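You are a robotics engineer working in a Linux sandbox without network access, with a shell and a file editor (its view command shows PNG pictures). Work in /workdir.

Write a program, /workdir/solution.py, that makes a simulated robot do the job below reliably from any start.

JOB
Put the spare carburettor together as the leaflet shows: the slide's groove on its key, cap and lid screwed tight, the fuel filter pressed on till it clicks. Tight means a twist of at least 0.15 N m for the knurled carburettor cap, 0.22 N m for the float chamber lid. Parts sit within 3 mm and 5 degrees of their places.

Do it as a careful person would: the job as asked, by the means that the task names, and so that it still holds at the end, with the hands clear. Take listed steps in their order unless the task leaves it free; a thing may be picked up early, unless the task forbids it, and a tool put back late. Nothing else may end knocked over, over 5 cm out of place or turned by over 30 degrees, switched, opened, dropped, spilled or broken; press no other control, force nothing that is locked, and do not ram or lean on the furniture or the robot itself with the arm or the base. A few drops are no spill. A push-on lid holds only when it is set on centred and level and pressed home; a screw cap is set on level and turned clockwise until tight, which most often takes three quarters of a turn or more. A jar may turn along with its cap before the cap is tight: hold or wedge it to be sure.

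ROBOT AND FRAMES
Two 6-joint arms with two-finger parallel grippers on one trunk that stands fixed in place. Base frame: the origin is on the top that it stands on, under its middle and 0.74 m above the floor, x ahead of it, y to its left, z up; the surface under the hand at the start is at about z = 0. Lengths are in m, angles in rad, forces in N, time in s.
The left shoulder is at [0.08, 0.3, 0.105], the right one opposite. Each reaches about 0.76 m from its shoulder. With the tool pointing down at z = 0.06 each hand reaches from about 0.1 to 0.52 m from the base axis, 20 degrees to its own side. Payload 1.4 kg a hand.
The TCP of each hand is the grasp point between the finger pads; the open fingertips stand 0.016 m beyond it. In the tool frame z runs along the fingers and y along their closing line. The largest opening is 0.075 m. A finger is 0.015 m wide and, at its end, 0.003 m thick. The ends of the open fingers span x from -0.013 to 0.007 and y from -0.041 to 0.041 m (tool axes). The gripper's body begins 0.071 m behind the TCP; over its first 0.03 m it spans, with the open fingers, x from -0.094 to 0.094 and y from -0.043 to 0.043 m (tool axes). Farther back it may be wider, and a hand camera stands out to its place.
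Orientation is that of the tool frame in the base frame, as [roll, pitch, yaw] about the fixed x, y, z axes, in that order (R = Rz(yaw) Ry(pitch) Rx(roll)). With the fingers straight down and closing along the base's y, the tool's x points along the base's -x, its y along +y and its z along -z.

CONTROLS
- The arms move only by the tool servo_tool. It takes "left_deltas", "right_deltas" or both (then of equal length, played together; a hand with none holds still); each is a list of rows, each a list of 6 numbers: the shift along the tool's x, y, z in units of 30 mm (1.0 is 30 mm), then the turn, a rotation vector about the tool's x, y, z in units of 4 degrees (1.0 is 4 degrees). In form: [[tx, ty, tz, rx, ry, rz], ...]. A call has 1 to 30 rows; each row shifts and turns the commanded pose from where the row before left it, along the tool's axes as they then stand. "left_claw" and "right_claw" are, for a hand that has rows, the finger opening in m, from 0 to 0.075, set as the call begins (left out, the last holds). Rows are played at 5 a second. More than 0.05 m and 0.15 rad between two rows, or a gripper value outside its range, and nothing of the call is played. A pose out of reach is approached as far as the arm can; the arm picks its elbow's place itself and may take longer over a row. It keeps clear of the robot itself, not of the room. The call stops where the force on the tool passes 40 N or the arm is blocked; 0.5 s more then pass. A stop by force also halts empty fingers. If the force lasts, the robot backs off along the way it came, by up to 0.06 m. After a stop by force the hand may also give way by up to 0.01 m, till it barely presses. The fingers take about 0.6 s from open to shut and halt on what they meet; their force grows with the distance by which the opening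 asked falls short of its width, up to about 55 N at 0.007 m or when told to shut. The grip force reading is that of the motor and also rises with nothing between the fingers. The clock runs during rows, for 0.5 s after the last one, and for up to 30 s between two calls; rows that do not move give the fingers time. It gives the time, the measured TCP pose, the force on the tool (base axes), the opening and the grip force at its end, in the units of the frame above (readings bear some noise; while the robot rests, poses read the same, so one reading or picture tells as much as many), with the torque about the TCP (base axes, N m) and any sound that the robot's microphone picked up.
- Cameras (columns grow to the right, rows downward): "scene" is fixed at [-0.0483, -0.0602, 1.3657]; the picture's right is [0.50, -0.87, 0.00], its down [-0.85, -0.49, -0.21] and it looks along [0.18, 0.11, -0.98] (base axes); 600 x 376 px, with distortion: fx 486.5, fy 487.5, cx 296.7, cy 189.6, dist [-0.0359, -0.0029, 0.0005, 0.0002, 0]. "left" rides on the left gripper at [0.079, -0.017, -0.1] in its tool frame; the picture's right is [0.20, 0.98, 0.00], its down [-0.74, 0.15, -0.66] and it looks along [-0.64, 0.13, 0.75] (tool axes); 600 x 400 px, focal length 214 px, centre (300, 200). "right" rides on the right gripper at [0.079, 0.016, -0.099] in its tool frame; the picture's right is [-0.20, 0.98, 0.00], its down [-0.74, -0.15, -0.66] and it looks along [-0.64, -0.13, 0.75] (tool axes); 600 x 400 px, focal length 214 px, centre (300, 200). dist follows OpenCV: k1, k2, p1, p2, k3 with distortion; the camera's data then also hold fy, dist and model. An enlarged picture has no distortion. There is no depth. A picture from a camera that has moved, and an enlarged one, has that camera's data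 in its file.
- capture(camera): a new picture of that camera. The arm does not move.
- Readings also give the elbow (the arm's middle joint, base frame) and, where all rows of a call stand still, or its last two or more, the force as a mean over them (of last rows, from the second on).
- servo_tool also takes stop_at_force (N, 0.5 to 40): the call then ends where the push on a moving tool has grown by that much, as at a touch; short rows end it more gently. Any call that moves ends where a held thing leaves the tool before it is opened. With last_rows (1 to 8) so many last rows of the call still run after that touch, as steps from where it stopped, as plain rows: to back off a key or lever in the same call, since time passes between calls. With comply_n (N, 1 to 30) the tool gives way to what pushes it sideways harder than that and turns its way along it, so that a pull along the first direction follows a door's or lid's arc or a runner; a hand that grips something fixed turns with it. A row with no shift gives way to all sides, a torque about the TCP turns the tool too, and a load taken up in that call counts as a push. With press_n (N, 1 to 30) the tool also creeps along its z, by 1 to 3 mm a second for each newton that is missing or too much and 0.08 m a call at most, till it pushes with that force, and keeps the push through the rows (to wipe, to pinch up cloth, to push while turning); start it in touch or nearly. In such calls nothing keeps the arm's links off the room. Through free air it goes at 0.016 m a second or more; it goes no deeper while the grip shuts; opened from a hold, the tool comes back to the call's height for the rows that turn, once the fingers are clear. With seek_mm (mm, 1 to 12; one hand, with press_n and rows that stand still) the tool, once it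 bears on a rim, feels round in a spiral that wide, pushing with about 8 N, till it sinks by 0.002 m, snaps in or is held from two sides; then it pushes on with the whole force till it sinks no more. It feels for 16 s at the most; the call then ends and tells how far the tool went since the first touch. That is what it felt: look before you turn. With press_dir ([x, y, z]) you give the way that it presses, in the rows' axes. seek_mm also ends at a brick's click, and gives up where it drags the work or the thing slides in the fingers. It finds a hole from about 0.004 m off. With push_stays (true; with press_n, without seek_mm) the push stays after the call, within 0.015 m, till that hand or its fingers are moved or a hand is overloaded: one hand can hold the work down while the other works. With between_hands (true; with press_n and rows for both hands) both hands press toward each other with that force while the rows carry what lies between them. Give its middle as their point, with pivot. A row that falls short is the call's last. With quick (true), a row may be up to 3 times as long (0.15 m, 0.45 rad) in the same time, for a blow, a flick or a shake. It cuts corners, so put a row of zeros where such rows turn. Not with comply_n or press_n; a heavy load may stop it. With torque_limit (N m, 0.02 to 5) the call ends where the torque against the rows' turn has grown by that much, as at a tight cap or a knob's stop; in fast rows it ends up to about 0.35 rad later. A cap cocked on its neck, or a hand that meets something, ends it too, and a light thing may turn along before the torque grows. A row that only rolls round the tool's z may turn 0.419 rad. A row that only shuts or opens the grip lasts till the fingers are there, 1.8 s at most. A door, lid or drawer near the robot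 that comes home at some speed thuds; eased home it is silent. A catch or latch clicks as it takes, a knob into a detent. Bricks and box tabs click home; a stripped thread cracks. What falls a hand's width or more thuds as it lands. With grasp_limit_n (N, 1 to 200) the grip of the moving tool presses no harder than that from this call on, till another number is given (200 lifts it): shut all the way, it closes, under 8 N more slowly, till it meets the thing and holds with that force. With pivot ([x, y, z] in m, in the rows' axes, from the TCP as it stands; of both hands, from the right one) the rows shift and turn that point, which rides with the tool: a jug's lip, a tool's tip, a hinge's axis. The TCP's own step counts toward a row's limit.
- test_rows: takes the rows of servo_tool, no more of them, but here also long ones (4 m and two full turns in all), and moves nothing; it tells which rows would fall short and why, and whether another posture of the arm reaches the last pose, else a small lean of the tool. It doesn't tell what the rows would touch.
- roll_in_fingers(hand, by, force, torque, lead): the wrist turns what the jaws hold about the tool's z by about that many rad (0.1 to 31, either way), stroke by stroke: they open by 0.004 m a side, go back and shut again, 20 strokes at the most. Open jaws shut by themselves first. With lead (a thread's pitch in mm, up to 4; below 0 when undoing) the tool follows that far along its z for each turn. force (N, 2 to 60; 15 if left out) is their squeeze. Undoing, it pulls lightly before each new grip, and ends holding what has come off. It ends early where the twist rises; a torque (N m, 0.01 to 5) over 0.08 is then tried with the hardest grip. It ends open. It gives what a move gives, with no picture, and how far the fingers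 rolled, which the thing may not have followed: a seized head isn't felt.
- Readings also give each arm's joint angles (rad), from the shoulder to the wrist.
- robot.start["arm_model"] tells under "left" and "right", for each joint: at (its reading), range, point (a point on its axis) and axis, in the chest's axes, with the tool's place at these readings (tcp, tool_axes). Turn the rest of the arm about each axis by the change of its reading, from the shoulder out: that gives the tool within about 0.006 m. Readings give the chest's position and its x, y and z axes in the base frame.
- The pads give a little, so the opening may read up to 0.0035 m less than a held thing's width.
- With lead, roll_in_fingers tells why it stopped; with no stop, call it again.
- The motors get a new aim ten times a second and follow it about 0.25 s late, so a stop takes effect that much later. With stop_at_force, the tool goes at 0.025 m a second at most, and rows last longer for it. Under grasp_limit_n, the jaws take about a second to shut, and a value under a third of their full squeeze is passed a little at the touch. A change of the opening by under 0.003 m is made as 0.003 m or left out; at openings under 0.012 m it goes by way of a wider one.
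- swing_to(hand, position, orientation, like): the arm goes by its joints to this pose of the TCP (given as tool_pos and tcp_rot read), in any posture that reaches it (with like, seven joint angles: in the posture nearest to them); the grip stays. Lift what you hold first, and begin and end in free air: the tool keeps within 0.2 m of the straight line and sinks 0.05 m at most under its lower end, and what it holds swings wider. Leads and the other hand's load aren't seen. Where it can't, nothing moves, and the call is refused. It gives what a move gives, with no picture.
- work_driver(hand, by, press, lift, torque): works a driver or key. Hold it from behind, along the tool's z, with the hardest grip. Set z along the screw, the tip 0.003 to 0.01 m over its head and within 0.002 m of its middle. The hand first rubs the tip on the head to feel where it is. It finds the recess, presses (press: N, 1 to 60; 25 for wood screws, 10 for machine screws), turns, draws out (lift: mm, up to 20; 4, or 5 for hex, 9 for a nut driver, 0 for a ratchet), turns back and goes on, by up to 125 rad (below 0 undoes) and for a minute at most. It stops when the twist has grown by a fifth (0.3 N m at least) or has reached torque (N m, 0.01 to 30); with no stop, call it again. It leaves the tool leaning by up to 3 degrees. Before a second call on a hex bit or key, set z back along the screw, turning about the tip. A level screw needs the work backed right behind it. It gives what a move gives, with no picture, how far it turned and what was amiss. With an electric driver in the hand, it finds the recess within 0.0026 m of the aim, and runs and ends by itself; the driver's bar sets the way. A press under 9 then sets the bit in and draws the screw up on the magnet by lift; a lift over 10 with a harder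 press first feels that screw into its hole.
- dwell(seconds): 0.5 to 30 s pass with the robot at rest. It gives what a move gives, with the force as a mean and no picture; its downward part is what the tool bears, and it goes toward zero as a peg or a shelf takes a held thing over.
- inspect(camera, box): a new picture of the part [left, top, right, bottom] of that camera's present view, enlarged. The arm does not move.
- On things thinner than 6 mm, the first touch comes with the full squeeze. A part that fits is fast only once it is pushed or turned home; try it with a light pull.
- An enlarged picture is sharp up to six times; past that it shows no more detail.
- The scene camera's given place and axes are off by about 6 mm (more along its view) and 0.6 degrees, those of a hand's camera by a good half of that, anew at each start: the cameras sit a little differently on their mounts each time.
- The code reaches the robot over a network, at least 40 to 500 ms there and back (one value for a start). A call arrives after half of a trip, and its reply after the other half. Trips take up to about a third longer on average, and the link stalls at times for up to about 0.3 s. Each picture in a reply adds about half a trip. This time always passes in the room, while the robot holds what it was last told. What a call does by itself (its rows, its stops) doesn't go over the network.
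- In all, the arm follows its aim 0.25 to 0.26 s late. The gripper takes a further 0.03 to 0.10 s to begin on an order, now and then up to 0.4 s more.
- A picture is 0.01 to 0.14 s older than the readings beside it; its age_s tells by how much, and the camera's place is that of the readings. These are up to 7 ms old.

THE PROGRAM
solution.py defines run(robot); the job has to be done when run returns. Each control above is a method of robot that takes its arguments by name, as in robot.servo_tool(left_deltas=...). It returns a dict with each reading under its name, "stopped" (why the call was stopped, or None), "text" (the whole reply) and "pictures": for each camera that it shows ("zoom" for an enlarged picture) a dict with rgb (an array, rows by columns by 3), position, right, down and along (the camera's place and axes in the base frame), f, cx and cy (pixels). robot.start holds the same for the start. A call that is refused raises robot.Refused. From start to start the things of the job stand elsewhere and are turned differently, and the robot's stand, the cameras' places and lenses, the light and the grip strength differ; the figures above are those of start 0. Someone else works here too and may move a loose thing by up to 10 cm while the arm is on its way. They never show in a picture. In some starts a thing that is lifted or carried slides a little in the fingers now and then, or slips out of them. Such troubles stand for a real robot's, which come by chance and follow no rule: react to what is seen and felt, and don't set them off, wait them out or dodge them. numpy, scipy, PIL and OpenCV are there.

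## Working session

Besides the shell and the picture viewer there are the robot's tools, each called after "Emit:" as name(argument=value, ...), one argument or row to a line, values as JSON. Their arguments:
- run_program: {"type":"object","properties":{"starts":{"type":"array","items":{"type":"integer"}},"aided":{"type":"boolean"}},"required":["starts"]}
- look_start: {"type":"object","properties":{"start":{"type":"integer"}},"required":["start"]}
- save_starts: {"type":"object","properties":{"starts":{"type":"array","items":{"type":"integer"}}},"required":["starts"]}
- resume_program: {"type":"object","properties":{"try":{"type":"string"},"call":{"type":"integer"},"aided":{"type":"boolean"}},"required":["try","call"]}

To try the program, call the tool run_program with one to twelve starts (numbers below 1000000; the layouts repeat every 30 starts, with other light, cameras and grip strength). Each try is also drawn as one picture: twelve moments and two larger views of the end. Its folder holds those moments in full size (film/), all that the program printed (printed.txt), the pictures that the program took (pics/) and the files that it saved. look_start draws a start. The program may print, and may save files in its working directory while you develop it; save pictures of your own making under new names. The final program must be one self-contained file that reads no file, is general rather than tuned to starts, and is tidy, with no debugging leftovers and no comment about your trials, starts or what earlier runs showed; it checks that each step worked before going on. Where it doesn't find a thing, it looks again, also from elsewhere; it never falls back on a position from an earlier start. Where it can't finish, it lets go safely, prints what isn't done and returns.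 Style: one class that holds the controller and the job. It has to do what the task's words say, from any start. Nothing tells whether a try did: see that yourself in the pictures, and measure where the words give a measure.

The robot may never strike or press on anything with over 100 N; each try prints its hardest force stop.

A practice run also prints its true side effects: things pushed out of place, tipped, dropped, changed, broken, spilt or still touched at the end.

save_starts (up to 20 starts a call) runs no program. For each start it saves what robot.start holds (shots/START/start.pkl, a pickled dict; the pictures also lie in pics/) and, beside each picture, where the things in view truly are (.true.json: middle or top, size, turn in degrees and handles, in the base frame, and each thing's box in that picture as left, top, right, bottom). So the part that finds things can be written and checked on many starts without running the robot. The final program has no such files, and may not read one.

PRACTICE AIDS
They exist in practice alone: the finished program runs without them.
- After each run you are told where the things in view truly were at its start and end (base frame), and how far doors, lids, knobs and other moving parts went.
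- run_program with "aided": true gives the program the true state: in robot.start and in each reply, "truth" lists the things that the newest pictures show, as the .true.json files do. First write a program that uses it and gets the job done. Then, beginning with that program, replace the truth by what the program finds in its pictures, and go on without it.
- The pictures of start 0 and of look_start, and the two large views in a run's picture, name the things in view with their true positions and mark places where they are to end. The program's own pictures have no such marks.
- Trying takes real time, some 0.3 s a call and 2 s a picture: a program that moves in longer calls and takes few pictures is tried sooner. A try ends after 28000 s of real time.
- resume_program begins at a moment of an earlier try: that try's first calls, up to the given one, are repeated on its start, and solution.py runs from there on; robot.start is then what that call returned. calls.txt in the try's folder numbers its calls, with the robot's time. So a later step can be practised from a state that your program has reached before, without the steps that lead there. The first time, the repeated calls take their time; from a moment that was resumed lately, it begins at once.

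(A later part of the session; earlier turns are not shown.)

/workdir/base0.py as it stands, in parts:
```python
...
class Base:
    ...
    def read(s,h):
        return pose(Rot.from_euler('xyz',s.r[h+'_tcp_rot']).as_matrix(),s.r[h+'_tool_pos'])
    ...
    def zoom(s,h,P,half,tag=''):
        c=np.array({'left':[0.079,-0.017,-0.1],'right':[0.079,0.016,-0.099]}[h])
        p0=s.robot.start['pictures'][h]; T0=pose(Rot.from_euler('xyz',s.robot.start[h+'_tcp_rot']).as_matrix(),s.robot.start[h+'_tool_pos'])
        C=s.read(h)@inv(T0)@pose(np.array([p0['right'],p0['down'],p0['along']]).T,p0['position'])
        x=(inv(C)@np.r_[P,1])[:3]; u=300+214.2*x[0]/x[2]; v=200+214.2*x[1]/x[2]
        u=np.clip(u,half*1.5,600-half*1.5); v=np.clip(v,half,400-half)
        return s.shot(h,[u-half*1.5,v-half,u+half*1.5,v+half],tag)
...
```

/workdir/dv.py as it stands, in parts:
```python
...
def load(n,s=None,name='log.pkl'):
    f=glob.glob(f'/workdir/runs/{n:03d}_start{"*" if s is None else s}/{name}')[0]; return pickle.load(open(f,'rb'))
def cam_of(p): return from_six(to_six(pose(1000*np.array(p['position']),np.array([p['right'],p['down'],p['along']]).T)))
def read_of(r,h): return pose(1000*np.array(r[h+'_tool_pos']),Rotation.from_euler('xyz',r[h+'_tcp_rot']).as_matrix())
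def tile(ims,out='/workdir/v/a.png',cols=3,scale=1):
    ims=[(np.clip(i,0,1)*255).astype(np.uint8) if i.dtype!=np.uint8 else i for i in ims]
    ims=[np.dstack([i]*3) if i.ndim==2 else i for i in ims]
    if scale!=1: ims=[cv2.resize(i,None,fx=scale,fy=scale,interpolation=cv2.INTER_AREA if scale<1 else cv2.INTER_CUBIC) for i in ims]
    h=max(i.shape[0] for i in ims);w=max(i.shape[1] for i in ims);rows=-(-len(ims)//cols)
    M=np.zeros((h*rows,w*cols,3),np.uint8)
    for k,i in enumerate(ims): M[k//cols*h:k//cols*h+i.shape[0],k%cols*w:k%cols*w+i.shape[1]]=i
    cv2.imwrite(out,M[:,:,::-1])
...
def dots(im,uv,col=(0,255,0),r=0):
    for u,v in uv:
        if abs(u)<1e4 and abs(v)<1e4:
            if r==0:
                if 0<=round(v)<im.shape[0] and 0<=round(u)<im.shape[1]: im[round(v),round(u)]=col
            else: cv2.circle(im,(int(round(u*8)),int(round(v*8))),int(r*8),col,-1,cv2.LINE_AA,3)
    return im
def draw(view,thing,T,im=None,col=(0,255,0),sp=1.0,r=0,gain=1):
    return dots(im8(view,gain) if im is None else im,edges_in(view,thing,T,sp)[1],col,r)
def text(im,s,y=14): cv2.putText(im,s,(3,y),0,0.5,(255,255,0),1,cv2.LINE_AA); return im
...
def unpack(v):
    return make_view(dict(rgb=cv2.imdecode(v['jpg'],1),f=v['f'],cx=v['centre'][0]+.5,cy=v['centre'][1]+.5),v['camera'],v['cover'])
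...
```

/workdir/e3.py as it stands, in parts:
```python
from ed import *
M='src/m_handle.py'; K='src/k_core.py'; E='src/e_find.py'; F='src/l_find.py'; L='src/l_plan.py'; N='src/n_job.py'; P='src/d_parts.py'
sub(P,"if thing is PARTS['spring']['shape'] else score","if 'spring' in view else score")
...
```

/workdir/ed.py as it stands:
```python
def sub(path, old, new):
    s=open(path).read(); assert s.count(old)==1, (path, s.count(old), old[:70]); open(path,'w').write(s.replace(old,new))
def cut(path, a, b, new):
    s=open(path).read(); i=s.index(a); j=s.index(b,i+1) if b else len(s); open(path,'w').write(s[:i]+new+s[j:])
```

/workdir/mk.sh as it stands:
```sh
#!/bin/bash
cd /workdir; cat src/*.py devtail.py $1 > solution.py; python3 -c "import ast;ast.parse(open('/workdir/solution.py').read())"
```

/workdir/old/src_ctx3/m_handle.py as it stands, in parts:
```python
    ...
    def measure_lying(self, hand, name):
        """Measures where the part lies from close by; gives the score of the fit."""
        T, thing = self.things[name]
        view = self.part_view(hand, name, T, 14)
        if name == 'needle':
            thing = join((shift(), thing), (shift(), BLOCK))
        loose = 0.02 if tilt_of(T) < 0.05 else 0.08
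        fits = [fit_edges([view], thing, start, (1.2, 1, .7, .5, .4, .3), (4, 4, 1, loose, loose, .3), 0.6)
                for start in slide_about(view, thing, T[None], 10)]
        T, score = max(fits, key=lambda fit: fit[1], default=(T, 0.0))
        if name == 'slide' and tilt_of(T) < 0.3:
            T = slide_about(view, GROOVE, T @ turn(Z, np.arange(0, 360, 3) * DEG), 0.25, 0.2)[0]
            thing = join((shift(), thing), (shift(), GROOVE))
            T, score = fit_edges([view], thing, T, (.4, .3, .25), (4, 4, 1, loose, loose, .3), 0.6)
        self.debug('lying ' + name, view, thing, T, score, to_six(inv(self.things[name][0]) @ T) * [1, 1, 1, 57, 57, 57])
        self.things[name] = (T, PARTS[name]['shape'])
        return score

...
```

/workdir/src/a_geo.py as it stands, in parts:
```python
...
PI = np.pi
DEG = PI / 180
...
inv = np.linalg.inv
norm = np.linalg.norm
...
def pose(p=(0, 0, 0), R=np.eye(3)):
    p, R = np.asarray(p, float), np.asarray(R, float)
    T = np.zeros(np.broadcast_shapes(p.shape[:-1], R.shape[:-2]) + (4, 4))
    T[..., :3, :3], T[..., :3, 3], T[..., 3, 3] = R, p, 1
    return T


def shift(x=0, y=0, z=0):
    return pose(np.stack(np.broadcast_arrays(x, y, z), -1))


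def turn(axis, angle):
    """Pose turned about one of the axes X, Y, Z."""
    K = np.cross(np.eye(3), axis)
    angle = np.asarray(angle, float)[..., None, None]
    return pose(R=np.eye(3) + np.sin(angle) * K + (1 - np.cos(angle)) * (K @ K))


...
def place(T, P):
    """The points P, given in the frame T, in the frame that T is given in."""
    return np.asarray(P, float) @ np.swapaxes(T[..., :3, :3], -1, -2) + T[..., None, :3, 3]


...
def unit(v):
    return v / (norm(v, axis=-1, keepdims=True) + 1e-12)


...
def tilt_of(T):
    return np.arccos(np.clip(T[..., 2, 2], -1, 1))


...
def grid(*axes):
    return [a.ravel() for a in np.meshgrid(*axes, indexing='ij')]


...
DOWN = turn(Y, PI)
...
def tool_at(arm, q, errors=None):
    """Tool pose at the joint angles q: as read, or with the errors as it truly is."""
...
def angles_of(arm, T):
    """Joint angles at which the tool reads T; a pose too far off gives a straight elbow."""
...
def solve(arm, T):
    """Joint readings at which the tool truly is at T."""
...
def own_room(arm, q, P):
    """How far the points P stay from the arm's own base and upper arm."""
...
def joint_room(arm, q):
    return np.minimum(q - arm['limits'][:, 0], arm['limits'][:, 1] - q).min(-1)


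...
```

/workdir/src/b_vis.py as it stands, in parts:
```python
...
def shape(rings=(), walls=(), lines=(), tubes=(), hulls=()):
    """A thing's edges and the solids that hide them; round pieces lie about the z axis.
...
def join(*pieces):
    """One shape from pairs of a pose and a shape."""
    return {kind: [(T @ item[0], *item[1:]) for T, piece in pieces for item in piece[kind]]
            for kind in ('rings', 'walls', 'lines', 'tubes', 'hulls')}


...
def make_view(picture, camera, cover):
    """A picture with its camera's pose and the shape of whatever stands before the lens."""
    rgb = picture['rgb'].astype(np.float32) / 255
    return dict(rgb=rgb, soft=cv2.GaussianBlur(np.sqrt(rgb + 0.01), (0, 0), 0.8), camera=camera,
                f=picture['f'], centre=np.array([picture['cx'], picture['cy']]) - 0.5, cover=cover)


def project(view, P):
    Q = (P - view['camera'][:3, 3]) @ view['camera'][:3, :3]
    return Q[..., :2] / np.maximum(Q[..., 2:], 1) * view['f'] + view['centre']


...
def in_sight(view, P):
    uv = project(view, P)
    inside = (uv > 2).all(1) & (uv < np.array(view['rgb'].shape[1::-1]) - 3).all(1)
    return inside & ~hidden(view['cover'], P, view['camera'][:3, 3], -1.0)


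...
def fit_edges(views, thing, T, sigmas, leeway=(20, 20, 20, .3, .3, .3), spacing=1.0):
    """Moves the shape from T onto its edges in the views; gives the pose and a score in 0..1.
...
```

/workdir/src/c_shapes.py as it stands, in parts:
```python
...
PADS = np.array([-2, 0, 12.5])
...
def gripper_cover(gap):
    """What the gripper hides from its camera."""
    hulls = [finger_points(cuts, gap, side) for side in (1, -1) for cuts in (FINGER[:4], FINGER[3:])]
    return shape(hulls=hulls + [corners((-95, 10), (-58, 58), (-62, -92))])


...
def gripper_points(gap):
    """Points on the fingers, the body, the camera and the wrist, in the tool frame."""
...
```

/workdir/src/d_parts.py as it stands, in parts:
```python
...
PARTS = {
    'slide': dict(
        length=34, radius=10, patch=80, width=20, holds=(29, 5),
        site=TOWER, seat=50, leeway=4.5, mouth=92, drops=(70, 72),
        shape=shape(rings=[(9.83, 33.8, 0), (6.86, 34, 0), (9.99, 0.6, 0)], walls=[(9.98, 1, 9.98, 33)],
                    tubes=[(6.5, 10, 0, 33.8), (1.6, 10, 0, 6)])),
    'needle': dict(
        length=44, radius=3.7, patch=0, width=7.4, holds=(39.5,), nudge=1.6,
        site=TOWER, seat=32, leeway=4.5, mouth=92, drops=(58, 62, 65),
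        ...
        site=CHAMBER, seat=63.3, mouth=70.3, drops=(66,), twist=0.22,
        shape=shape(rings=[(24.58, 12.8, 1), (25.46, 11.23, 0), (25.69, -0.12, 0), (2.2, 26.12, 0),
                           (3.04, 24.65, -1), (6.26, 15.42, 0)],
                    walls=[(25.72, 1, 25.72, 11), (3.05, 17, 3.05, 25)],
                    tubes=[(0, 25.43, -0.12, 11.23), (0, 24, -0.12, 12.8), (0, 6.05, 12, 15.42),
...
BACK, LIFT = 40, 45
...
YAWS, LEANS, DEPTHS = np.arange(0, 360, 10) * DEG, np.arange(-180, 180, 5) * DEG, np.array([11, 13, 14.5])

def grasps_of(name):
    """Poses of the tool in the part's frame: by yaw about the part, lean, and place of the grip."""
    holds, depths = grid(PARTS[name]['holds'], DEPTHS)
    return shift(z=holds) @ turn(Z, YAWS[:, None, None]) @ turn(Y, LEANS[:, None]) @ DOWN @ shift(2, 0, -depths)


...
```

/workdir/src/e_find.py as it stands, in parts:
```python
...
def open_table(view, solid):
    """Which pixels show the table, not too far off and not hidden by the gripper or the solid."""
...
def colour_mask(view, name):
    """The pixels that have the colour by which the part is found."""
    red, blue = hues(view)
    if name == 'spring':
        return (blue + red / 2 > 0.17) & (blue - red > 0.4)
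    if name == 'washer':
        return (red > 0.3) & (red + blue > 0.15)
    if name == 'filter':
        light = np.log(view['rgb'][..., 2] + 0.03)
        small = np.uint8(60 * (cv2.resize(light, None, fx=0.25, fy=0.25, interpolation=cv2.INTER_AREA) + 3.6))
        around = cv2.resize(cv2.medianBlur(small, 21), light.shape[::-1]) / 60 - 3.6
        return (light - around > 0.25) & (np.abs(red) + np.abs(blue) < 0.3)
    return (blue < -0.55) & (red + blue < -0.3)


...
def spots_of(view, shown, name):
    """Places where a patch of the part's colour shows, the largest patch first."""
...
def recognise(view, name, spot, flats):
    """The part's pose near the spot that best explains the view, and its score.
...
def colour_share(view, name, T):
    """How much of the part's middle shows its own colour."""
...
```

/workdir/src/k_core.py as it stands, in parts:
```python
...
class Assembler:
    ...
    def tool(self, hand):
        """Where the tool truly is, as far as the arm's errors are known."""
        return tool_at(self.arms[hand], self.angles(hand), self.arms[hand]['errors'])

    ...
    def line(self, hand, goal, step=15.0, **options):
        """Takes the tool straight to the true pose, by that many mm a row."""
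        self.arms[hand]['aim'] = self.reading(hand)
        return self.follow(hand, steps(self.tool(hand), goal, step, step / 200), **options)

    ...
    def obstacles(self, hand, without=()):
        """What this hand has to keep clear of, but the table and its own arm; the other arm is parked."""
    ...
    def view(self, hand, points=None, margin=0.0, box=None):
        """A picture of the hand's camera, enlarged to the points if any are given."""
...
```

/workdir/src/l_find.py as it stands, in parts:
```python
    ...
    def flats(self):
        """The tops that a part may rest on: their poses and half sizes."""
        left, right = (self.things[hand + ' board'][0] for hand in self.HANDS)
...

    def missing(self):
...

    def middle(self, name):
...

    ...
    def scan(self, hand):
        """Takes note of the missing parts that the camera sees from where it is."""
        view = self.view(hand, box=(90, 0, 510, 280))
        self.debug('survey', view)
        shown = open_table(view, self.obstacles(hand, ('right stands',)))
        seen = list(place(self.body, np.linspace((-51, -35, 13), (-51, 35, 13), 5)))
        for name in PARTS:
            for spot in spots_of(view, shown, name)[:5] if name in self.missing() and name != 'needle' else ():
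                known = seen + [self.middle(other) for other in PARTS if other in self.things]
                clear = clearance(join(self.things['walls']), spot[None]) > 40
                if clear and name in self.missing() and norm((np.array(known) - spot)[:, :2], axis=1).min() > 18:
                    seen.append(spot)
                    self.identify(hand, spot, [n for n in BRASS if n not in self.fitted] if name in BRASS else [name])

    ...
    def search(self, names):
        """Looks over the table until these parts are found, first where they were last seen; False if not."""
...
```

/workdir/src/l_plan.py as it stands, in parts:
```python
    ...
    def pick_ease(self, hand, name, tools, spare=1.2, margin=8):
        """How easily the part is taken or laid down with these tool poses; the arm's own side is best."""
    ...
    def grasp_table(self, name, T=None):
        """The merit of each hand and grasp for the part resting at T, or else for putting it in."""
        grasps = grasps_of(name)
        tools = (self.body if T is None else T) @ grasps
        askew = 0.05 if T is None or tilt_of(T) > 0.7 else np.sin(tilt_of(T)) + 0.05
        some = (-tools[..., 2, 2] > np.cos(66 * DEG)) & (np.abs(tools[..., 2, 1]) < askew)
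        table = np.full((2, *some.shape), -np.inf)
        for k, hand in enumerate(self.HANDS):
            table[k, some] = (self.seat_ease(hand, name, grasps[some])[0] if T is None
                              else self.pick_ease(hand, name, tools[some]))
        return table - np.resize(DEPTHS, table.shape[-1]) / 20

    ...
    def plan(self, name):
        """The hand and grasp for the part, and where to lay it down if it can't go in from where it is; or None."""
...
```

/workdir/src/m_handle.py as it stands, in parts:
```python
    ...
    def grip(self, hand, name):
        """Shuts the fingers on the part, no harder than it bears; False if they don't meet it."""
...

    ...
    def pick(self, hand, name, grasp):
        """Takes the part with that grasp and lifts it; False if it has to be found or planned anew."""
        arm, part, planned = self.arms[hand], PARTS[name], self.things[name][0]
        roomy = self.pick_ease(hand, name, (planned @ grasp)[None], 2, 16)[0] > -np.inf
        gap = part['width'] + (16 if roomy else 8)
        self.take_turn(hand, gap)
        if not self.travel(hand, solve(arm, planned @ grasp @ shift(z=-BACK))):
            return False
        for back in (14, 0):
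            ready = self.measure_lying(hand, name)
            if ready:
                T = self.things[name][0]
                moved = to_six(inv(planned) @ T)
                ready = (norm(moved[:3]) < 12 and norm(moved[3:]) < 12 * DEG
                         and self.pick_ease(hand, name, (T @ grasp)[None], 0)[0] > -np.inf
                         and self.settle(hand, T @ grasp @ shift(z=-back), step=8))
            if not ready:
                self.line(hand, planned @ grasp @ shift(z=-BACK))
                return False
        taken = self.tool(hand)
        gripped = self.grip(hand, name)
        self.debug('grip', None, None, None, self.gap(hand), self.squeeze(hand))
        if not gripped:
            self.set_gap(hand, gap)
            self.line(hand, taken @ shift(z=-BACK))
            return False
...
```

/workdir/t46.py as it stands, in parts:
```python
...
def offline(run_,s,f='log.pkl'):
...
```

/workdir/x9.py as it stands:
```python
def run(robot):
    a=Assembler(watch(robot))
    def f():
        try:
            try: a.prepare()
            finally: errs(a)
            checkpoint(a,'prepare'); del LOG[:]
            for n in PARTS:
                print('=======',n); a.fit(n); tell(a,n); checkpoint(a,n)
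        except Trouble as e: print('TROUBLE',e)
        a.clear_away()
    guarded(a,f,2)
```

```bash
cd /workdir && cat > t53.py <<'E'
from t46 import *
import json,glob,dv
def view_of(a,hand,path,gap=0):
    p=json.load(open(path)); p['rgb']=cv2.imread(path[:-4]+'png')[...,::-1]
    pic=a.robot.start['pictures'][hand]
    m0=inv(dv.read_of(a.robot.start,hand))@dv.cam_of(pic)
    arm=a.arms[hand]; tool=tool_at(arm,angles_of(arm,dv.cam_of(p)@inv(m0)),arm['errors'])
    return make_view(p,tool@arm['mount'],join((tool,gripper_cover(gap))))
if __name__=='__main__':
    a=offline(29,1,'after_prepare.pkl')
    fs=sorted(glob.glob('runs/043_start1/pics/*zoom.json')); fs=[f for f in fs if 440<=int(f.split('/')[-1][:3])<=530]
    ims=[]
    for f in fs[:16]:
        v=view_of(a,'right',f); T,s=recognise(v,'lid',np.array([175,-256,16.]),a.flats())
        print(f[-13:],'%.2f'%s,T[:3,3],T[:3,2],'%.1f'%(tilt_of(T)/DEG),v['camera'][:3,3])
        ims.append(dv.text(dv.draw(v,PARTS['lid']['shape'],T,r=.8,sp=1.5),'%.2f'%s))
    dv.tile(ims,cols=4,scale=.6)
E
python3 t53.py
```

```text
442_zoom.json 0.64 [ 176.86 -259.61    4.83] [-0.2   0.01  0.98] 11.8 [ 199.73 -296.21  198.17]
447_zoom.json 0.66 [ 173.94 -258.12   -0.2 ] [ 0.03 -0.13  0.99] 7.8 [ 160.78 -270.82  209.95]
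452_zoom.json 0.86 [ 176.72 -256.63    1.27] [-0.2   0.01  0.98] 11.5 [ 131.91 -249.04  179.91]
456_zoom.json 0.64 [ 179.61 -257.66    4.14] [-0.21  0.01  0.98] 12.0 [ 182.8  -211.11  195.48]
461_zoom.json 0.58 [ 175.14 -256.89    3.91] [-0.2   0.01  0.98] 11.6 [ 173.52 -242.7   198.05]
468_zoom.json 0.68 [ 173.59 -257.85    1.  ] [ 0.01 -0.13  0.99] 7.6 [ 155.26 -269.48  191.26]
470_zoom.json 0.49 [ 178.56 -254.15    3.06] [-0.2  -0.03  0.98] 11.7 [  56.33 -351.45  217.16]
471_zoom.json 0.61 [ 177.97 -254.92    4.33] [-0.21  0.    0.98] 11.9 [  56.33 -351.45  217.16]
473_zoom.json 0.76 [ 175.14 -258.87   -0.6 ] [-0.14 -0.02  0.99] 8.1 [ 161.66 -266.9   210.35]
480_zoom.json 0.77 [ 175.03 -259.15    1.1 ] [ 0.03 -0.08  1.  ] 4.9 [ 159.04 -263.15  184.18]
484_zoom.json 0.90 [ 176.43 -255.97    1.57] [-0.2   0.    0.98] 11.3 [ 138.9  -254.84  181.9 ]
487_zoom.json 0.82 [ 177.29 -256.78    2.39] [-0.19  0.    0.98] 10.7 [ 126.23 -246.9   156.63]
491_zoom.json 0.64 [ 179.45 -257.97    4.14] [-0.21  0.01  0.98] 12.0 [ 182.95 -212.68  197.74]
496_zoom.json 0.58 [ 174.97 -257.2     4.1 ] [-0.2   0.01  0.98] 11.7 [ 174.03 -242.87  198.97]
503_zoom.json 0.58 [ 176.06 -255.41    4.62] [-0.19  0.01  0.98] 11.0 [ 182.29 -243.95  183.82]
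509_zoom.json 0.72 [ 174.56 -260.17   -0.21] [-0.13 -0.    0.99] 7.4 [ 159.41 -243.23  203.41]
```

View /workdir/v/a.png

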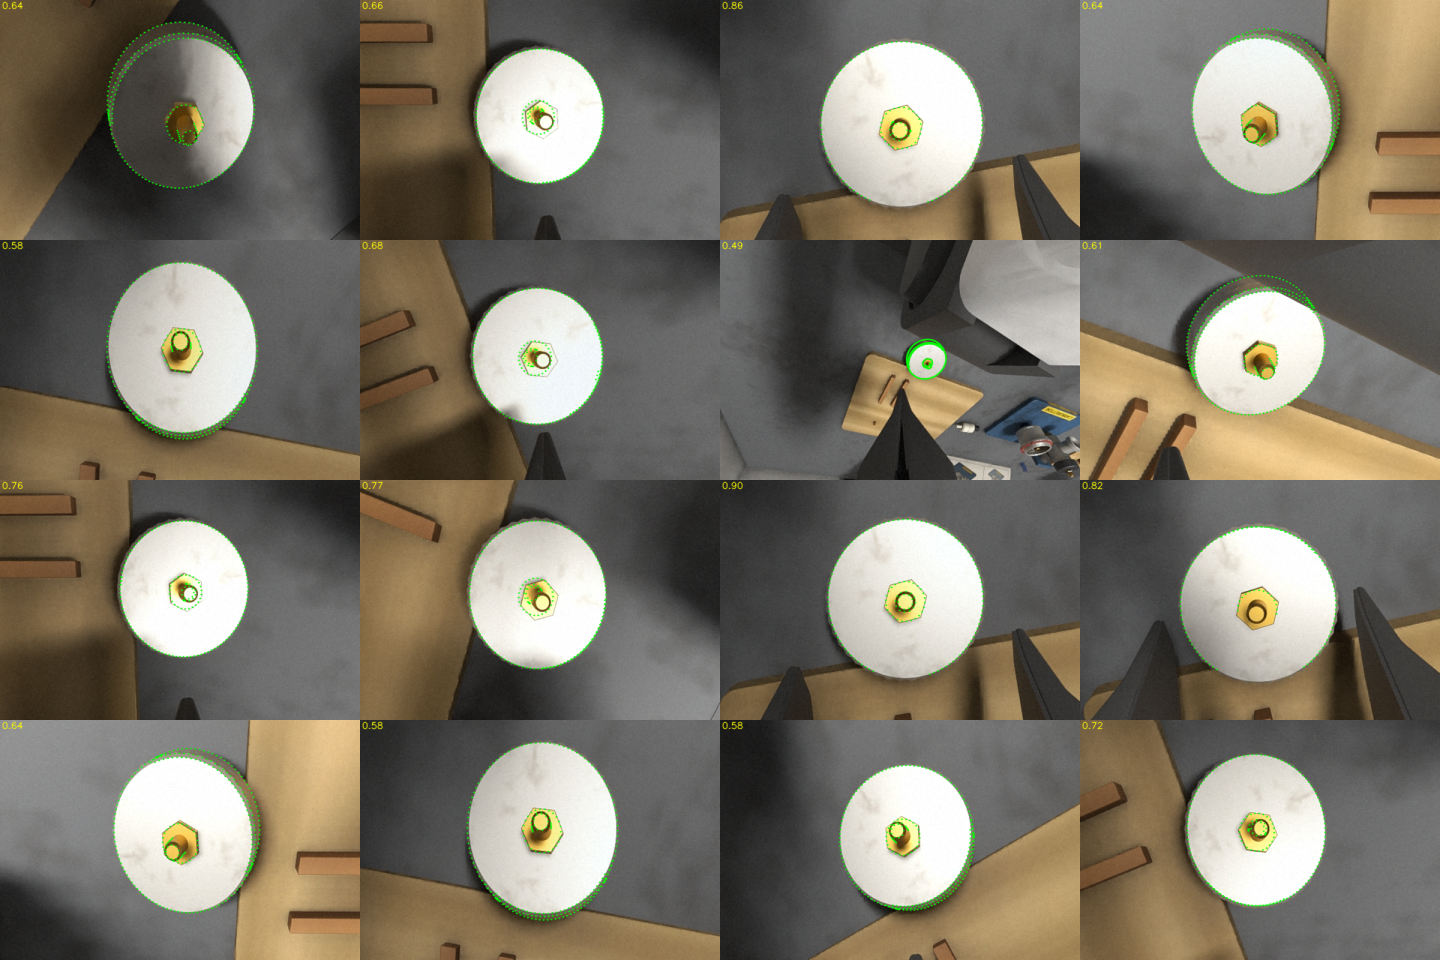

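```bash
cd /workdir && cat > t54.py <<'E'
from t53 import *
a=offline(29,1,'after_prepare.pkl')
fs=sorted(glob.glob('runs/043_start1/pics/*zoom.json')); fs=[f for f in fs if 440<=int(f.split('/')[-1][:3])<=590 and '470' not in f]
V=[view_of(a,'right',f,67) for f in fs]
def mk(rings,rep=1,walls=[(25.72, 1, 25.72, 11), (3.05, 17, 3.05, 25)]):
    return shape(rings=rings+[(2.2, 26.12, 0),(3.04, 24.65, -1), (6.26, 15.42, 0)]*rep,walls=walls,tubes=[(0, 25.43, -0.12, 11.23), (0, 24, -0.12, 12.8), (0, 6.05, 12, 15.42),(0, 2.72, 12, 26.12)])
M={'old':mk([(24.58, 12.8, 1), (25.46, 11.23, 0), (25.69, -0.12, 0)]),
 'both':mk([(24.58, 12.8, 0), (25.46, 11.23, 0), (25.69, -0.12, 0)]),
 'top':mk([(24.58, 12.8, 0), (25.46, 11.23, 1), (25.69, -0.12, 0)]),
 'top3':mk([(24.58, 12.8, 0), (25.46, 11.23, 1), (25.69, -0.12, 0)],3),
 'both3':mk([(24.58, 12.8, 0), (25.46, 11.23, 0), (25.69, -0.12, 0)],3)}
for k,m in M.items():
    PARTS['lid']['shape']=m; R=[]
    for v in V:
        T,s=recognise(v,'lid',np.array([175,-256,16.]),a.flats()); R.append([s,*T[:3,3],np.arccos(T[:3,2]@unit(np.array([-.205,0.005,.978])))/DEG])
    R=np.array(R); print(k,'score %.2f'%R[:,0].mean(),'z',R[:,3].round().astype(int),'\n  err',R[:,4].round().astype(int))
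E
python3 t54.py
```

```text
old score 0.67 z [ 5  0  1  4  4  1  4 -1  1  2  2  4  4  5  0  1  4  5  5  5  4  3  3  1  1  1  5  5  5  1  5  4] 
  err [ 0 15  0  0  0 15  0  4 14  1  0  0  0  1  4  0  0  1  0  0  1  2  0  1  4  1  0  0  0  1  1  3]
both score 0.61 z [5 5 5 4 5 5 4 5 5 6 4 5 5 6 5 5 5 5 5 5 5 4 4 5 5 5 5 6 5 5 5 4] 
  err [0 1 1 0 0 1 0 1 1 0 1 0 0 1 1 1 0 1 0 1 0 1 0 0 1 1 0 0 0 0 1 1]
top score 0.77 z [5 6 5 5 5 5 4 5 5 6 6 5 5 6 5 5 5 6 5 5 5 5 4 5 6 5 5 6 5 5 6 5] 
  err [0 1 1 0 1 1 0 3 3 1 1 1 1 1 1 0 1 1 0 1 1 1 1 1 1 1 0 0 0 1 1 1]
top3 score 0.75 z [5 6 5 5 5 6 4 5 5 6 6 5 5 6 5 5 5 6 5 4 5 5 4 5 6 5 5 6 5 5 6 5] 
  err [0 1 0 0 1 1 0 1 1 1 1 0 1 1 1 0 1 1 0 1 1 0 1 1 1 1 0 0 0 0 1 0]
both3 score 0.63 z [5 5 5 4 5 5 4 5 5 6 4 5 5 6 5 5 5 6 5 5 5 5 4 5 5 3 5 6 5 5 5 5] 
  err [0 1 1 0 0 1 0 1 1 0 1 0 0 0 1 1 1 1 0 1 0 0 0 0 1 1 0 0 0 0 1 0]
```

```bash
cd /workdir && cat > t55.py <<'E'
from dv import *
def mk(rings,rep=1,walls=[(25.72, 1, 25.72, 11), (3.05, 17, 3.05, 25)]):
    return shape(rings=rings+[(2.2, 26.12, 0),(3.04, 24.65, -1), (6.26, 15.42, 0)]*rep,walls=walls,tubes=[(0, 25.43, -0.12, 11.23), (0, 24, -0.12, 12.8), (0, 6.05, 12, 15.42),(0, 2.72, 12, 26.12)])
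M={'old':mk([(24.58, 12.8, 1), (25.46, 11.23, 0), (25.69, -0.12, 0)]),
 'top':mk([(24.58, 12.8, 0), (25.46, 11.23, 1), (25.69, -0.12, 0)]),
 'top2':mk([(24.58, 12.8, 0), (25.46, 11.23, 1), (25.69, -0.12, 0)],2),
 'top3':mk([(24.58, 12.8, 0), (25.46, 11.23, 1), (25.69, -0.12, 0)],3)}
E=[]
for f in sorted(glob.glob('runs/0[34]*_start*/log.pkl')):
    try: L=pickle.load(open(f,'rb'))['log']
    except Exception: continue
    E+=[e for e in L if e['tag'] in('lying lid','held lid')][::2]
print(len(E))
for tag,sel in (('table',lambda e:e['tag'][0]=='l' and e['T'][2,3]<30),('neck',lambda e:e['tag'][0]=='l' and e['T'][2,3]>30),('held',lambda e:e['tag'][0]=='h')):
    S=[e for e in E if sel(e)][:60]
    for k,m in M.items():
        R=[]
        for e in S:
            T,s=fit_edges([unpack(e['view'])],m,e['T'],(1.2,1,.7,.5,.4,.3),(4,4,1,.02,.02,.3),.6)
            eye=e['view']['camera'][:3,3]; w=unit((eye-T[:3,3])*(1,1,0)); d=T[:3,3]-e['T'][:3,3]
            R.append([s,d@w,d[2],T[2,3] if tag=='neck' else min(T[2,3],T[2,3]-9,key=abs),tilt_of(T)/DEG,(T[:3,2]@w)/DEG])
        R=np.array(R); print(tag,len(S),k,np.median(R,0),1.48*np.median(abs(R-np.median(R,0)),0))
E
python3 t55.py
```

```text
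46
table 7 old [ 0.59  0.02  0.05 -0.78  0.52  0.06] [0.05 0.02 0.03 0.43 0.27 0.48]
table 7 top [ 0.6   0.01 -0.29 -1.1   0.42 -0.13] [0.04 0.05 0.2  0.73 0.19 0.26]
table 7 top2 [ 0.59 -0.01 -0.31 -1.12  0.39 -0.11] [0.03 0.04 0.26 0.79 0.19 0.23]
table 7 top3 [ 0.58 -0.01 -0.33 -1.14  0.38 -0.09] [0.02 0.05 0.3  0.84 0.18 0.22]
neck 27 old [ 0.65  0.01  0.02 65.91  0.61  0.59] [0.03 0.01 0.01 1.17 0.17 0.21]
neck 27 top [ 0.67 -0.02 -0.36 65.47  0.18  0.02] [0.02 0.07 0.09 1.15 0.12 0.16]
neck 27 top2 [ 0.65 -0.04 -0.41 65.43  0.19  0.05] [0.02 0.06 0.11 1.2  0.1  0.2 ]
neck 27 top3 [ 0.64 -0.06 -0.43 65.39  0.23  0.05] [0.02 0.07 0.11 1.24 0.09 0.19]
held 12 old [ 0.64  0.01  0.   57.05  0.29  0.07] [ 0.04  0.01  0.01 19.34  0.31  0.3 ]
held 12 top [ 0.68 -0.06 -0.5  56.4   0.56 -0.48] [ 0.05  0.03  0.06 19.61  0.1   0.18]
held 12 top2 [ 0.66 -0.08 -0.52 56.35  0.54 -0.47] [ 0.05  0.03  0.07 19.67  0.09  0.17]
held 12 top3 [ 0.64 -0.1  -0.54 56.3   0.51 -0.45] [ 0.05  0.04  0.09 19.73  0.11  0.15]
```

```bash
cd /workdir && cp -r src old/src_ctx10 && cat > e1.py <<'E'
from ed import *
sub('src/d_parts.py','''        shape=shape(rings=[(24.58, 12.8, 1), (25.46, 11.23, 0), (25.69, -0.12, 0), (2.2, 26.12, 0),
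                           (3.04, 24.65, -1), (6.26, 15.42, 0)],
''','''        shape=shape(rings=[(24.58, 12.35, 0), (25.46, 11.23, 1), (25.69, -0.12, 0)]
                    + [(2.2, 25.7, 0), (3.04, 24.3, -1), (6.26, 15.1, 0)] * 2,
''')
sub('src/d_parts.py','''                    tubes=[(0, 25.43, -0.12, 11.23), (0, 24, -0.12, 12.8), (0, 6.05, 12, 15.42),
                           (0, 2.72, 12, 26.12)])),''','''                    tubes=[(0, 25.43, -0.12, 11.23), (0, 24, -0.12, 12.35), (0, 6.05, 12, 15.1),
                           (0, 2.72, 12, 25.7)])),''')
sub('src/m_handle.py','''        roomy = self.pick_ease(hand, name, (planned @ grasp)[None], 2, 16)[0] > -np.inf
''','''        tool = planned @ grasp
        roomy = (self.pick_ease(hand, name, tool[None], 2, 16)[0] > -np.inf
                 and own_room(arm, solve(arm, tool), place(tool, gripper_points(75))) > 25)
''')
sub('src/m_handle.py','solve(arm, planned @ grasp @ shift(z=-BACK))','solve(arm, tool @ shift(z=-BACK))')
sub('src/m_handle.py','self.line(hand, planned @ grasp @ shift(z=-BACK))','self.line(hand, tool @ shift(z=-BACK))')
E
python3 e1.py; ./mk.sh x9.py; cat x12.py; grep -H -A1 DROPPED runs/043_start*/out.txt | cut -c1-200 | grep -v '^--'
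```

```text
def dropper(a,names,seed):
    rng=np.random.default_rng(seed); done=set(); travel=a.travel
    def t(hand,goal):
        arm=a.arms[hand]; load=arm['load']
        if load and load['name'] in names and load['name'] not in done:
            done.add(load['name']); way=a.route(hand,a.angles(hand),goal)
            if way is not None:
                k=int(rng.random()*0.9*len(way)); arm['aim']=a.reading(hand)
                a.play(hand,tool_at(arm,way[:k+1]),wait=1); a.play(hand,[],wait=3,gap=a.gap(hand)+5); a.play(hand,[],wait=8,gap=0)
                a.view(hand); a.robot.capture(camera='scene'); print('DROPPED',load['name'],place(inv(a.body),[a.tool(hand)[:3,3]])[0]); tell(a,load['name'])
                return False
        return travel(hand,goal)
    a.travel=t
def run(robot):
    a,s=quick(robot,29); dropper(a,DROP,s+SEED)
    def f():
        for n in PARTS:
            if n not in DO: continue
            print('=======',n); BUDGET[0]=CALLS[0]+LIMIT.get(n,330)
            try: a.fit(n); tell(a,n)
            except (Trouble,RuntimeError) as e:
                print('TROUBLE',e); tell(a,n); BUDGET[0]+=200; a.clear_away(); a.things.pop(n,None); a.fitted.append(n)
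        BUDGET[0]+=200; a.clear_away()
    guarded(a,f,0)
SEED=0; LIMIT=dict(needle=30)
DROP=DO=('needle','cap','float','washer','lid')
runs/043_start1/out.txt:DROPPED needle [ 55.51 168.99 163.59]
runs/043_start1/out.txt-   TRUE needle [ 33. 180.   4.] yaw 67.0 tilt 90 [-0.001, 0.009] {}
runs/043_start1/out.txt:DROPPED cap [  2.4   32.18 145.25]
runs/043_start1/out.txt-   TRUE cap [ -3.  28. 102.] yaw -41.0 tilt 12 [0.085, 0.119] {}
runs/043_start1/out.txt:DROPPED float [ -84.26 -205.81  122.56]
runs/043_start1/out.txt-   TRUE float [-30. -97.  18.] yaw 169.0 tilt 0 [0.0, 0.036] {}
runs/043_start1/out.txt:DROPPED washer [  3.53 -48.35 142.91]
runs/043_start1/out.txt-   TRUE washer [ 30. -84.  11.] yaw 80.0 tilt 156 [-0.002, 0.024] {}
runs/043_start11/out.txt:DROPPED needle [ 86.54 231.85 138.2 ]
runs/043_start11/out.txt-   TRUE needle [ 81. 145.   4.] yaw 179.0 tilt 90 [-0.001, 0.009] {}
runs/043_start11/out.txt:DROPPED cap [117.18 148.43 150.61]
runs/043_start11/out.txt-   TRUE cap [140. 125.  13.] yaw -83.0 tilt 0 [0.0, 0.026] {}
runs/043_start11/out.txt:DROPPED float [-25.46 -84.41 143.59]
runs/043_start11/out.txt-   TRUE float [  -5. -113.   17.] yaw 2.0 tilt 90 [-0.005, 0.039] {}
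runs/043_start11/out.txt:DROPPED washer [  18.16 -303.06   79.31]
runs/043_start11/out.txt-   TRUE washer [  19. -303.   18.] yaw -86.0 tilt 0 [0.017, 0.019] {}
runs/043_start11/out.txt:DROPPED lid [ 157.77 -122.16  122.28]
runs/043_start11/out.txt-   TRUE lid [ 165. -112.   13.] yaw 69.0 tilt 0 [0.0, 0.026] {}
runs/043_start12/out.txt:DROPPED needle [ 73.26 206.88 145.9 ]
runs/043_start12/out.txt-   TRUE needle [ 23. 254.  13.] yaw -135.0 tilt 90 [0.008, 0.017] {}
runs/043_start12/out.txt:DROPPED cap [  7.12  41.91 144.88]
runs/043_start12/out.txt-   TRUE cap [-50. 168.  13.] yaw 152.0 tilt 0 [0.0, 0.026] {}
runs/043_start12/out.txt:DROPPED float [ 140.12 -170.18  127.58]
runs/043_start12/out.txt-   TRUE float [ 99. -51.  18.] yaw 99.0 tilt 0 [0.0, 0.036] {}
runs/043_start12/out.txt:DROPPED washer [  15.91 -304.69  137.77]
runs/043_start12/out.txt-   TRUE washer [  16. -304.   18.] yaw -73.0 tilt 0 [0.017, 0.019] {}
runs/043_start12/out.txt:DROPPED lid [  63.03 -299.1   138.68]
runs/043_start12/out.txt-   TRUE lid [  36. -345.   21.] yaw -28.0 tilt 149 [-0.005, 0.048] {}
runs/043_start16/out.txt:DROPPED needle [ 50.87 108.51 175.31]
runs/043_start16/out.txt-   TRUE needle [-24. 157.   4.] yaw -119.0 tilt 90 [-0.001, 0.009] {}
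runs/043_start16/out.txt:DROPPED cap [ 91.49 243.97 125.14]
runs/043_start16/out.txt-   TRUE cap [ 91. 264.  22.] yaw 56.0 tilt 0 [0.009, 0.035] {}
runs/043_start16/out.txt:DROPPED float [ -12.8  -187.77  121.72]
runs/043_start16/out.txt-   TRUE float [  87. -132.   18.] yaw -165.0 tilt 0 [0.0, 0.036] {}
runs/043_start16/out.txt:DROPPED washer [  36.46 -226.41   98.64]
runs/043_start16/out.txt-   TRUE washer [  38. -225.   10.] yaw -24.0 tilt 0 [0.009, 0.011] {}
runs/043_start16/out.txt:DROPPED lid [  -1.26 -244.39  140.73]
runs/043_start16/out.txt-   TRUE lid [   1. -244.   22.] yaw -95.0 tilt 0 [0.009, 0.035] {}
runs/043_start4/out.txt:DROPPED needle [-11.71  38.46 194.69]
runs/043_start4/out.txt-   TRUE needle [ 100. -122.    4.] yaw -8.0 tilt 90 [-0.001, 0.009] {}
runs/043_start4/out.txt:DROPPED cap [125.4  138.58 124.45]
runs/043_start4/out.txt-   TRUE cap [142. 155.  17.] yaw -5.0 tilt 90 [-0.003, 0.038] {}
runs/043_start4/out.txt:DROPPED float [ -0.57 -28.27 148.54]
runs/043_start4/out.txt-   TRUE float [  0. -31.  50.] yaw 70.0 tilt 0 [0.032, 0.068] {}
runs/043_start4/out.txt:DROPPED washer [  -2.98 -313.96   81.84]
runs/043_start4/out.txt-   TRUE washer [   0. -313.   15.] yaw -65.0 tilt 12 [0.007, 0.023] {}
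runs/043_start4/out.txt:DROPPED lid [ 103.09 -121.38  145.7 ]
runs/043_start4/out.txt-   TRUE lid [ 108. -120.   14.] yaw 162.0 tilt 3 [-0.001, 0.029] {}
runs/043_start6/out.txt:DROPPED needle [ 50.29 140.92 170.18]
runs/043_start6/out.txt-   TRUE needle [ 46. 139.   4.] yaw -101.0 tilt 90 [-0.001, 0.008] {}
runs/043_start6/out.txt:DROPPED cap [106.05 210.6  137.25]
runs/043_start6/out.txt-   TRUE cap [117. -40.  12.] yaw -117.0 tilt 137 [-0.014, 0.038] {}
runs/043_start6/out.txt:DROPPED float [  38.5  -323.73  135.48]
runs/043_start6/out.txt-   TRUE float [  83. -299.   26.] yaw 88.0 tilt 90 [0.008, 0.043] {}
runs/043_start6/out.txt:DROPPED washer [  31.78 -236.05  114.44]
runs/043_start6/out.txt-   TRUE washer [  32. -236.   21.] yaw -47.0 tilt 27 [0.007, 0.035] {}
runs/043_start6/out.txt:DROPPED lid [ -2.36 -34.1  135.17]
runs/043_start6/out.txt-   TRUE lid [98. -6. 13.] yaw 137.0 tilt 0 [0.0, 0.026] {}
```

```bash
cd /workdir && cat > t56.py <<'E'
from t53 import *
import re
def drops(run_,s,name):
    t=open(f'runs/{run_:03d}_start{s}/out.txt').read(); seg=t.split('======= '+name)[1].split('=======')[0]
    if 'DROPPED' not in seg: return None
    seg=seg.split('DROPPED')[1]; m=re.search(r'TRUE \w+ \[(.*?)\] yaw (\S+) tilt (\d+)',seg)
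    return np.array(m.group(1).split(),float),float(m.group(2)),float(m.group(3)),[int(x) for x in re.findall(r'#(\d+) survey',seg)]
def pics(run_,s):
    fs=sorted(glob.glob(f'runs/{run_:03d}_start{s}/pics/*.json')); return [f for f in fs if 'true' not in f]
def anyview(a,f):
    p=json.load(open(f)); c=np.array(p['position'])*1000
    best_=None
    for h in a.HANDS:
        m0=inv(dv.read_of(a.robot.start,h))@dv.cam_of(a.robot.start['pictures'][h]); T=dv.cam_of(p)@inv(m0); arm=a.arms[h]
        q=angles_of(arm,T); e=norm((tool_at(arm,q)-T)[:3,3])+abs(c[1]-300*a.HANDS[h])/100+10*(joint_room(arm,q)<-.05)
        if best_ is None or e<best_[0]: best_=(e,h)
    return view_of(a,best_[1],f,0)
def surveys(a,run_,s,name,n=4):
    c,yaw,tilt,calls=drops(run_,s,name); P=place(a.body,[c])[0]; out=[]
    L=[l.split() for l in open(f'runs/{run_:03d}_start{s}/calls.txt')]
    # pictures are numbered on their own
    fs=[f for f in pics(run_,s) if 'zoom' in f]; ins=[int(l[0]) for l in L if l[0].isdigit() and l[-1]=='inspect']
    assert len(fs)==len(ins),(len(fs),len(ins))
    for f,k in zip(fs,ins):
        if k in calls: out.append(anyview(a,f))
    return P,yaw,out
if __name__=='__main__':
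    ims=[]
    for s in (1,4,6,11,12,16):
        a=offline(29,s,'after_prepare.pkl'); P,yaw,V=surveys(a,43,s,'needle'); n=0
        for v in V:
            if in_sight(v,P[None])[0] and n<4:
                u,w=project(v,P).round().astype(int); im=np.pad(dv.im8(v,1.3),((60,60),(60,60),(0,0)))[w:w+120,u:u+120]
                ims.append(dv.text(cv2.resize(im,None,fx=2,fy=2,interpolation=cv2.INTER_CUBIC),'%d d%.0f'%(s,norm(P-v['camera'][:3,3])))); n+=1
        print(s,len(V),n)
    dv.tile(ims,cols=6)
E
python3 t56.py
```

```text
1 2 2
4 2 0
6 3 3
11 3 3
12 2 2
16 1 1
```

View /workdir/v/a.png

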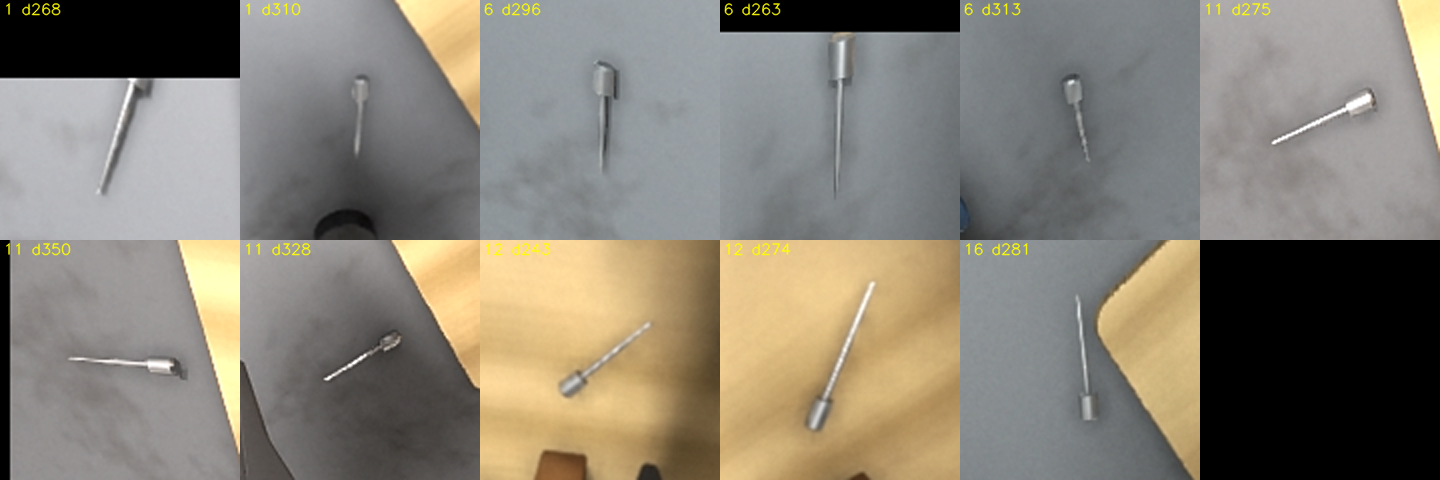

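```bash
cd /workdir && cat > e2.py <<'E'
from ed import *
sub('src/e_find.py','''    if name == 'filter':
        light = np.log''','''    if name == 'needle':
        return norm(view['soft'] - cv2.medianBlur(np.uint8(250 * view['soft']), 17) / 250, axis=2) > 0.04
    if name == 'filter':
        light = np.log''')
sub('src/d_parts.py','length=44, radius=3.7, patch=0, width=7.4, holds=(39.5,), nudge=1.6,','length=44, radius=3.7, patch=40, width=7.4, holds=(39.5,), corners=(0, 4), nudge=1.6,')
sub('src/d_parts.py','''def grasps_of(name):
    """Poses of the tool in the part's frame: by yaw about the part, lean, and place of the grip."""
    holds, depths = grid(PARTS[name]['holds'], DEPTHS)
    return shift(z=holds) @ turn(Z, YAWS[:, None, None]) @ turn(Y, LEANS[:, None]) @ DOWN @ shift(2, 0, -depths)
''','''def grips_of(name):
    """The places of a grip: its height on the part, and how far it lies toward the fingers' back and their tips."""
    return grid(PARTS[name]['holds'], PARTS[name].get('corners', (0,)), DEPTHS)


def grasps_of(name):
    """Poses of the tool in the part's frame: by yaw about the part, lean, and place of the grip."""
    holds, backs, depths = grips_of(name)
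    return (shift(z=holds) @ turn(Z, YAWS[:, None, None]) @ turn(Y, LEANS[:, None])
            @ DOWN @ shift(backs - PADS[0], 0, -depths))
''')
sub('src/l_plan.py',"return table - np.resize(DEPTHS, table.shape[-1]) / 20","return table - np.array([0, 0.1, 0.05]) @ grips_of(name)")
sub('src/l_find.py',"if name in self.missing() and name != 'needle' else ()","if name in self.missing() else ()")
E
python3 e2.py; ./mk.sh x9.py; cat > t57.py <<'E'
from t56 import *
ims=[]
for s in (1,4,6,11,12,16):
    a=offline(29,s,'after_prepare.pkl'); P,yaw,V=surveys(a,43,s,'needle'); del a.things['needle']
    for v in V:
        shown=open_table(v,a.obstacles('left',('right stands',))); sp=spots_of(v,shown,'needle')
        known=np.array([a.middle(o) for o in PARTS if o in a.things])
        print(s,in_sight(v,P[None])[0],[('*' if norm((p-P)[:2])<18 else 'k' if norm((known-p)[:,:2],axis=1).min()<18 else '?') for p in sp])
        im=dv.im8(v); im[colour_mask(v,'needle')&shown]=(255,0,0); im[~shown]//=2; ims.append(dv.dots(im,project(v,np.array(sp).reshape(-1,3)),r=4))
        for p in sp:
            if norm((p-P)[:2])<18:
                T,sc=recognise(v,'needle',p,a.flats()); print('   ',round(sc,2),place(T,[22*Z])[0]-P,T[:3,2],colour_share(v,'needle',T)); a.things['needle']=(T,PARTS['needle']['shape']); K=T
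        a.things.pop('needle',None)
    if s==4: K=pose(P)@turn(Z,1)@turn(Y,PI/2)@shift(z=-22)
    a.things['needle']=(K,PARTS['needle']['shape']); t=time.time(); a.plan('needle'); print('   time',time.time()-t)
dv.tile(ims[:12],cols=4,scale=.6)
E
python3 t57.py
```

```text
1 True ['?', 'k', '*', 'k', '?', '?', '?', '?', '?']
    0.65 [ 1.3   1.44 -1.41] [-0.9   0.42  0.03] 1.0
1 True ['?', '?', 'k', '?', '?', '*', 'k', '?', '?', '?', 'k', '?', '?', '?', '?', '?', '?', '?', '?']
    0.55 [-1.46 -0.32 -1.25] [-0.92  0.39  0.09] 1.0
    0 #0 plan needle left [180.  90.] 2 -4.69 -0.11 (array([423.82, 361.67,   3.66]), array([-0.17, -0.98,  0.  ]))
   time 17.265837907791138
4 False ['k', 'k', 'k', '?', '?', 'k', '?', '?', '?', '?', '?', '?']
4 False ['k', '?', '?', '?', '?', '?', '?', 'k', '?', 'k', '?', '?', '?', '?', '?']
    0 #0 plan needle left [  0. -60.] 5 -3.52 -1.07 None
   time 19.115996599197388
6 True ['?', '*', '?', '?', '?', '?', '?', '?']
    0.53 [ 0.78  1.56 -1.34] [-0.98  0.18  0.04] 1.0
6 True ['?', '?', '*', '?', '?', '?', '?', '?', '?', '?', '?', '?', '?', '?', '?', '?']
    0.39 [-0.2  -1.16  0.63] [-0.98  0.19 -0.02] 1.0
6 True ['*', '?', '?', '?', 'k', '?', '?', '?', '?', '?', '?', '?', '?', 'k']
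    0.56 [-0.91 -0.82  0.16] [-0.99  0.17 -0.02] 1.0
    0 #0 plan needle left [180.  90.] 2 -4.61 -0.02 (array([323.82, 178.33,   3.66]), array([-0.17,  0.98,  0.  ]))
   time 19.33966636657715
11 True ['?', 'k', '?', '?', '*', '?', '?', '?', 'k', 'k', '?', '?']
    0.42 [ 0.96 -0.6   0.17] [ 0.09 -1.   -0.01] 1.0
11 True ['?', '*', '?', 'k', '?', '?', '?', 'k', '?', '?', '?', '?', '?', '?']
    0.58 [ 0.39  1.01 -0.63] [ 0.02  1.   -0.01] 1.0
11 True ['?', '?', '*', '?', '?', 'k', '?', '?', 'k', '?', '?', '?', '?']
    0.62 [-1.7   1.21  0.43] [ 0.09  0.99 -0.07] 1.0
    0 #0 plan needle left [180.  90.] 2 -4.80 -0.22 (array([296.85, 174.14,  12.66]), array([-0.77, -0.64,  0.  ]))
   time 20.655399322509766
12 True ['?', '*', '?', '?', '?', '?', '?', '?', '?']
    0.63 [-1.06  1.07 -0.5 ] [ 0.74 -0.68 -0.04] 0.9928385416666667
12 True ['?', '?', '*', '?', '?', '?', '?', '?', '?', 'k', '?', '?', '?', '?', '?', '?', '?']
    0.4 [-1.11 -1.17 -0.06] [ 0.67 -0.74 -0.06] 0.5197652180989584
    0 #0 plan needle left [  0. -65.] 5 -5.08 -2.49 None
   time 21.16749620437622
16 True ['?', '?', '?', '?', '?', '?', '?', '?', '?']
    0 #0 plan needle left [  0. -65.] 0 -2.28 -0.54 None
   time 8.441025257110596
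```

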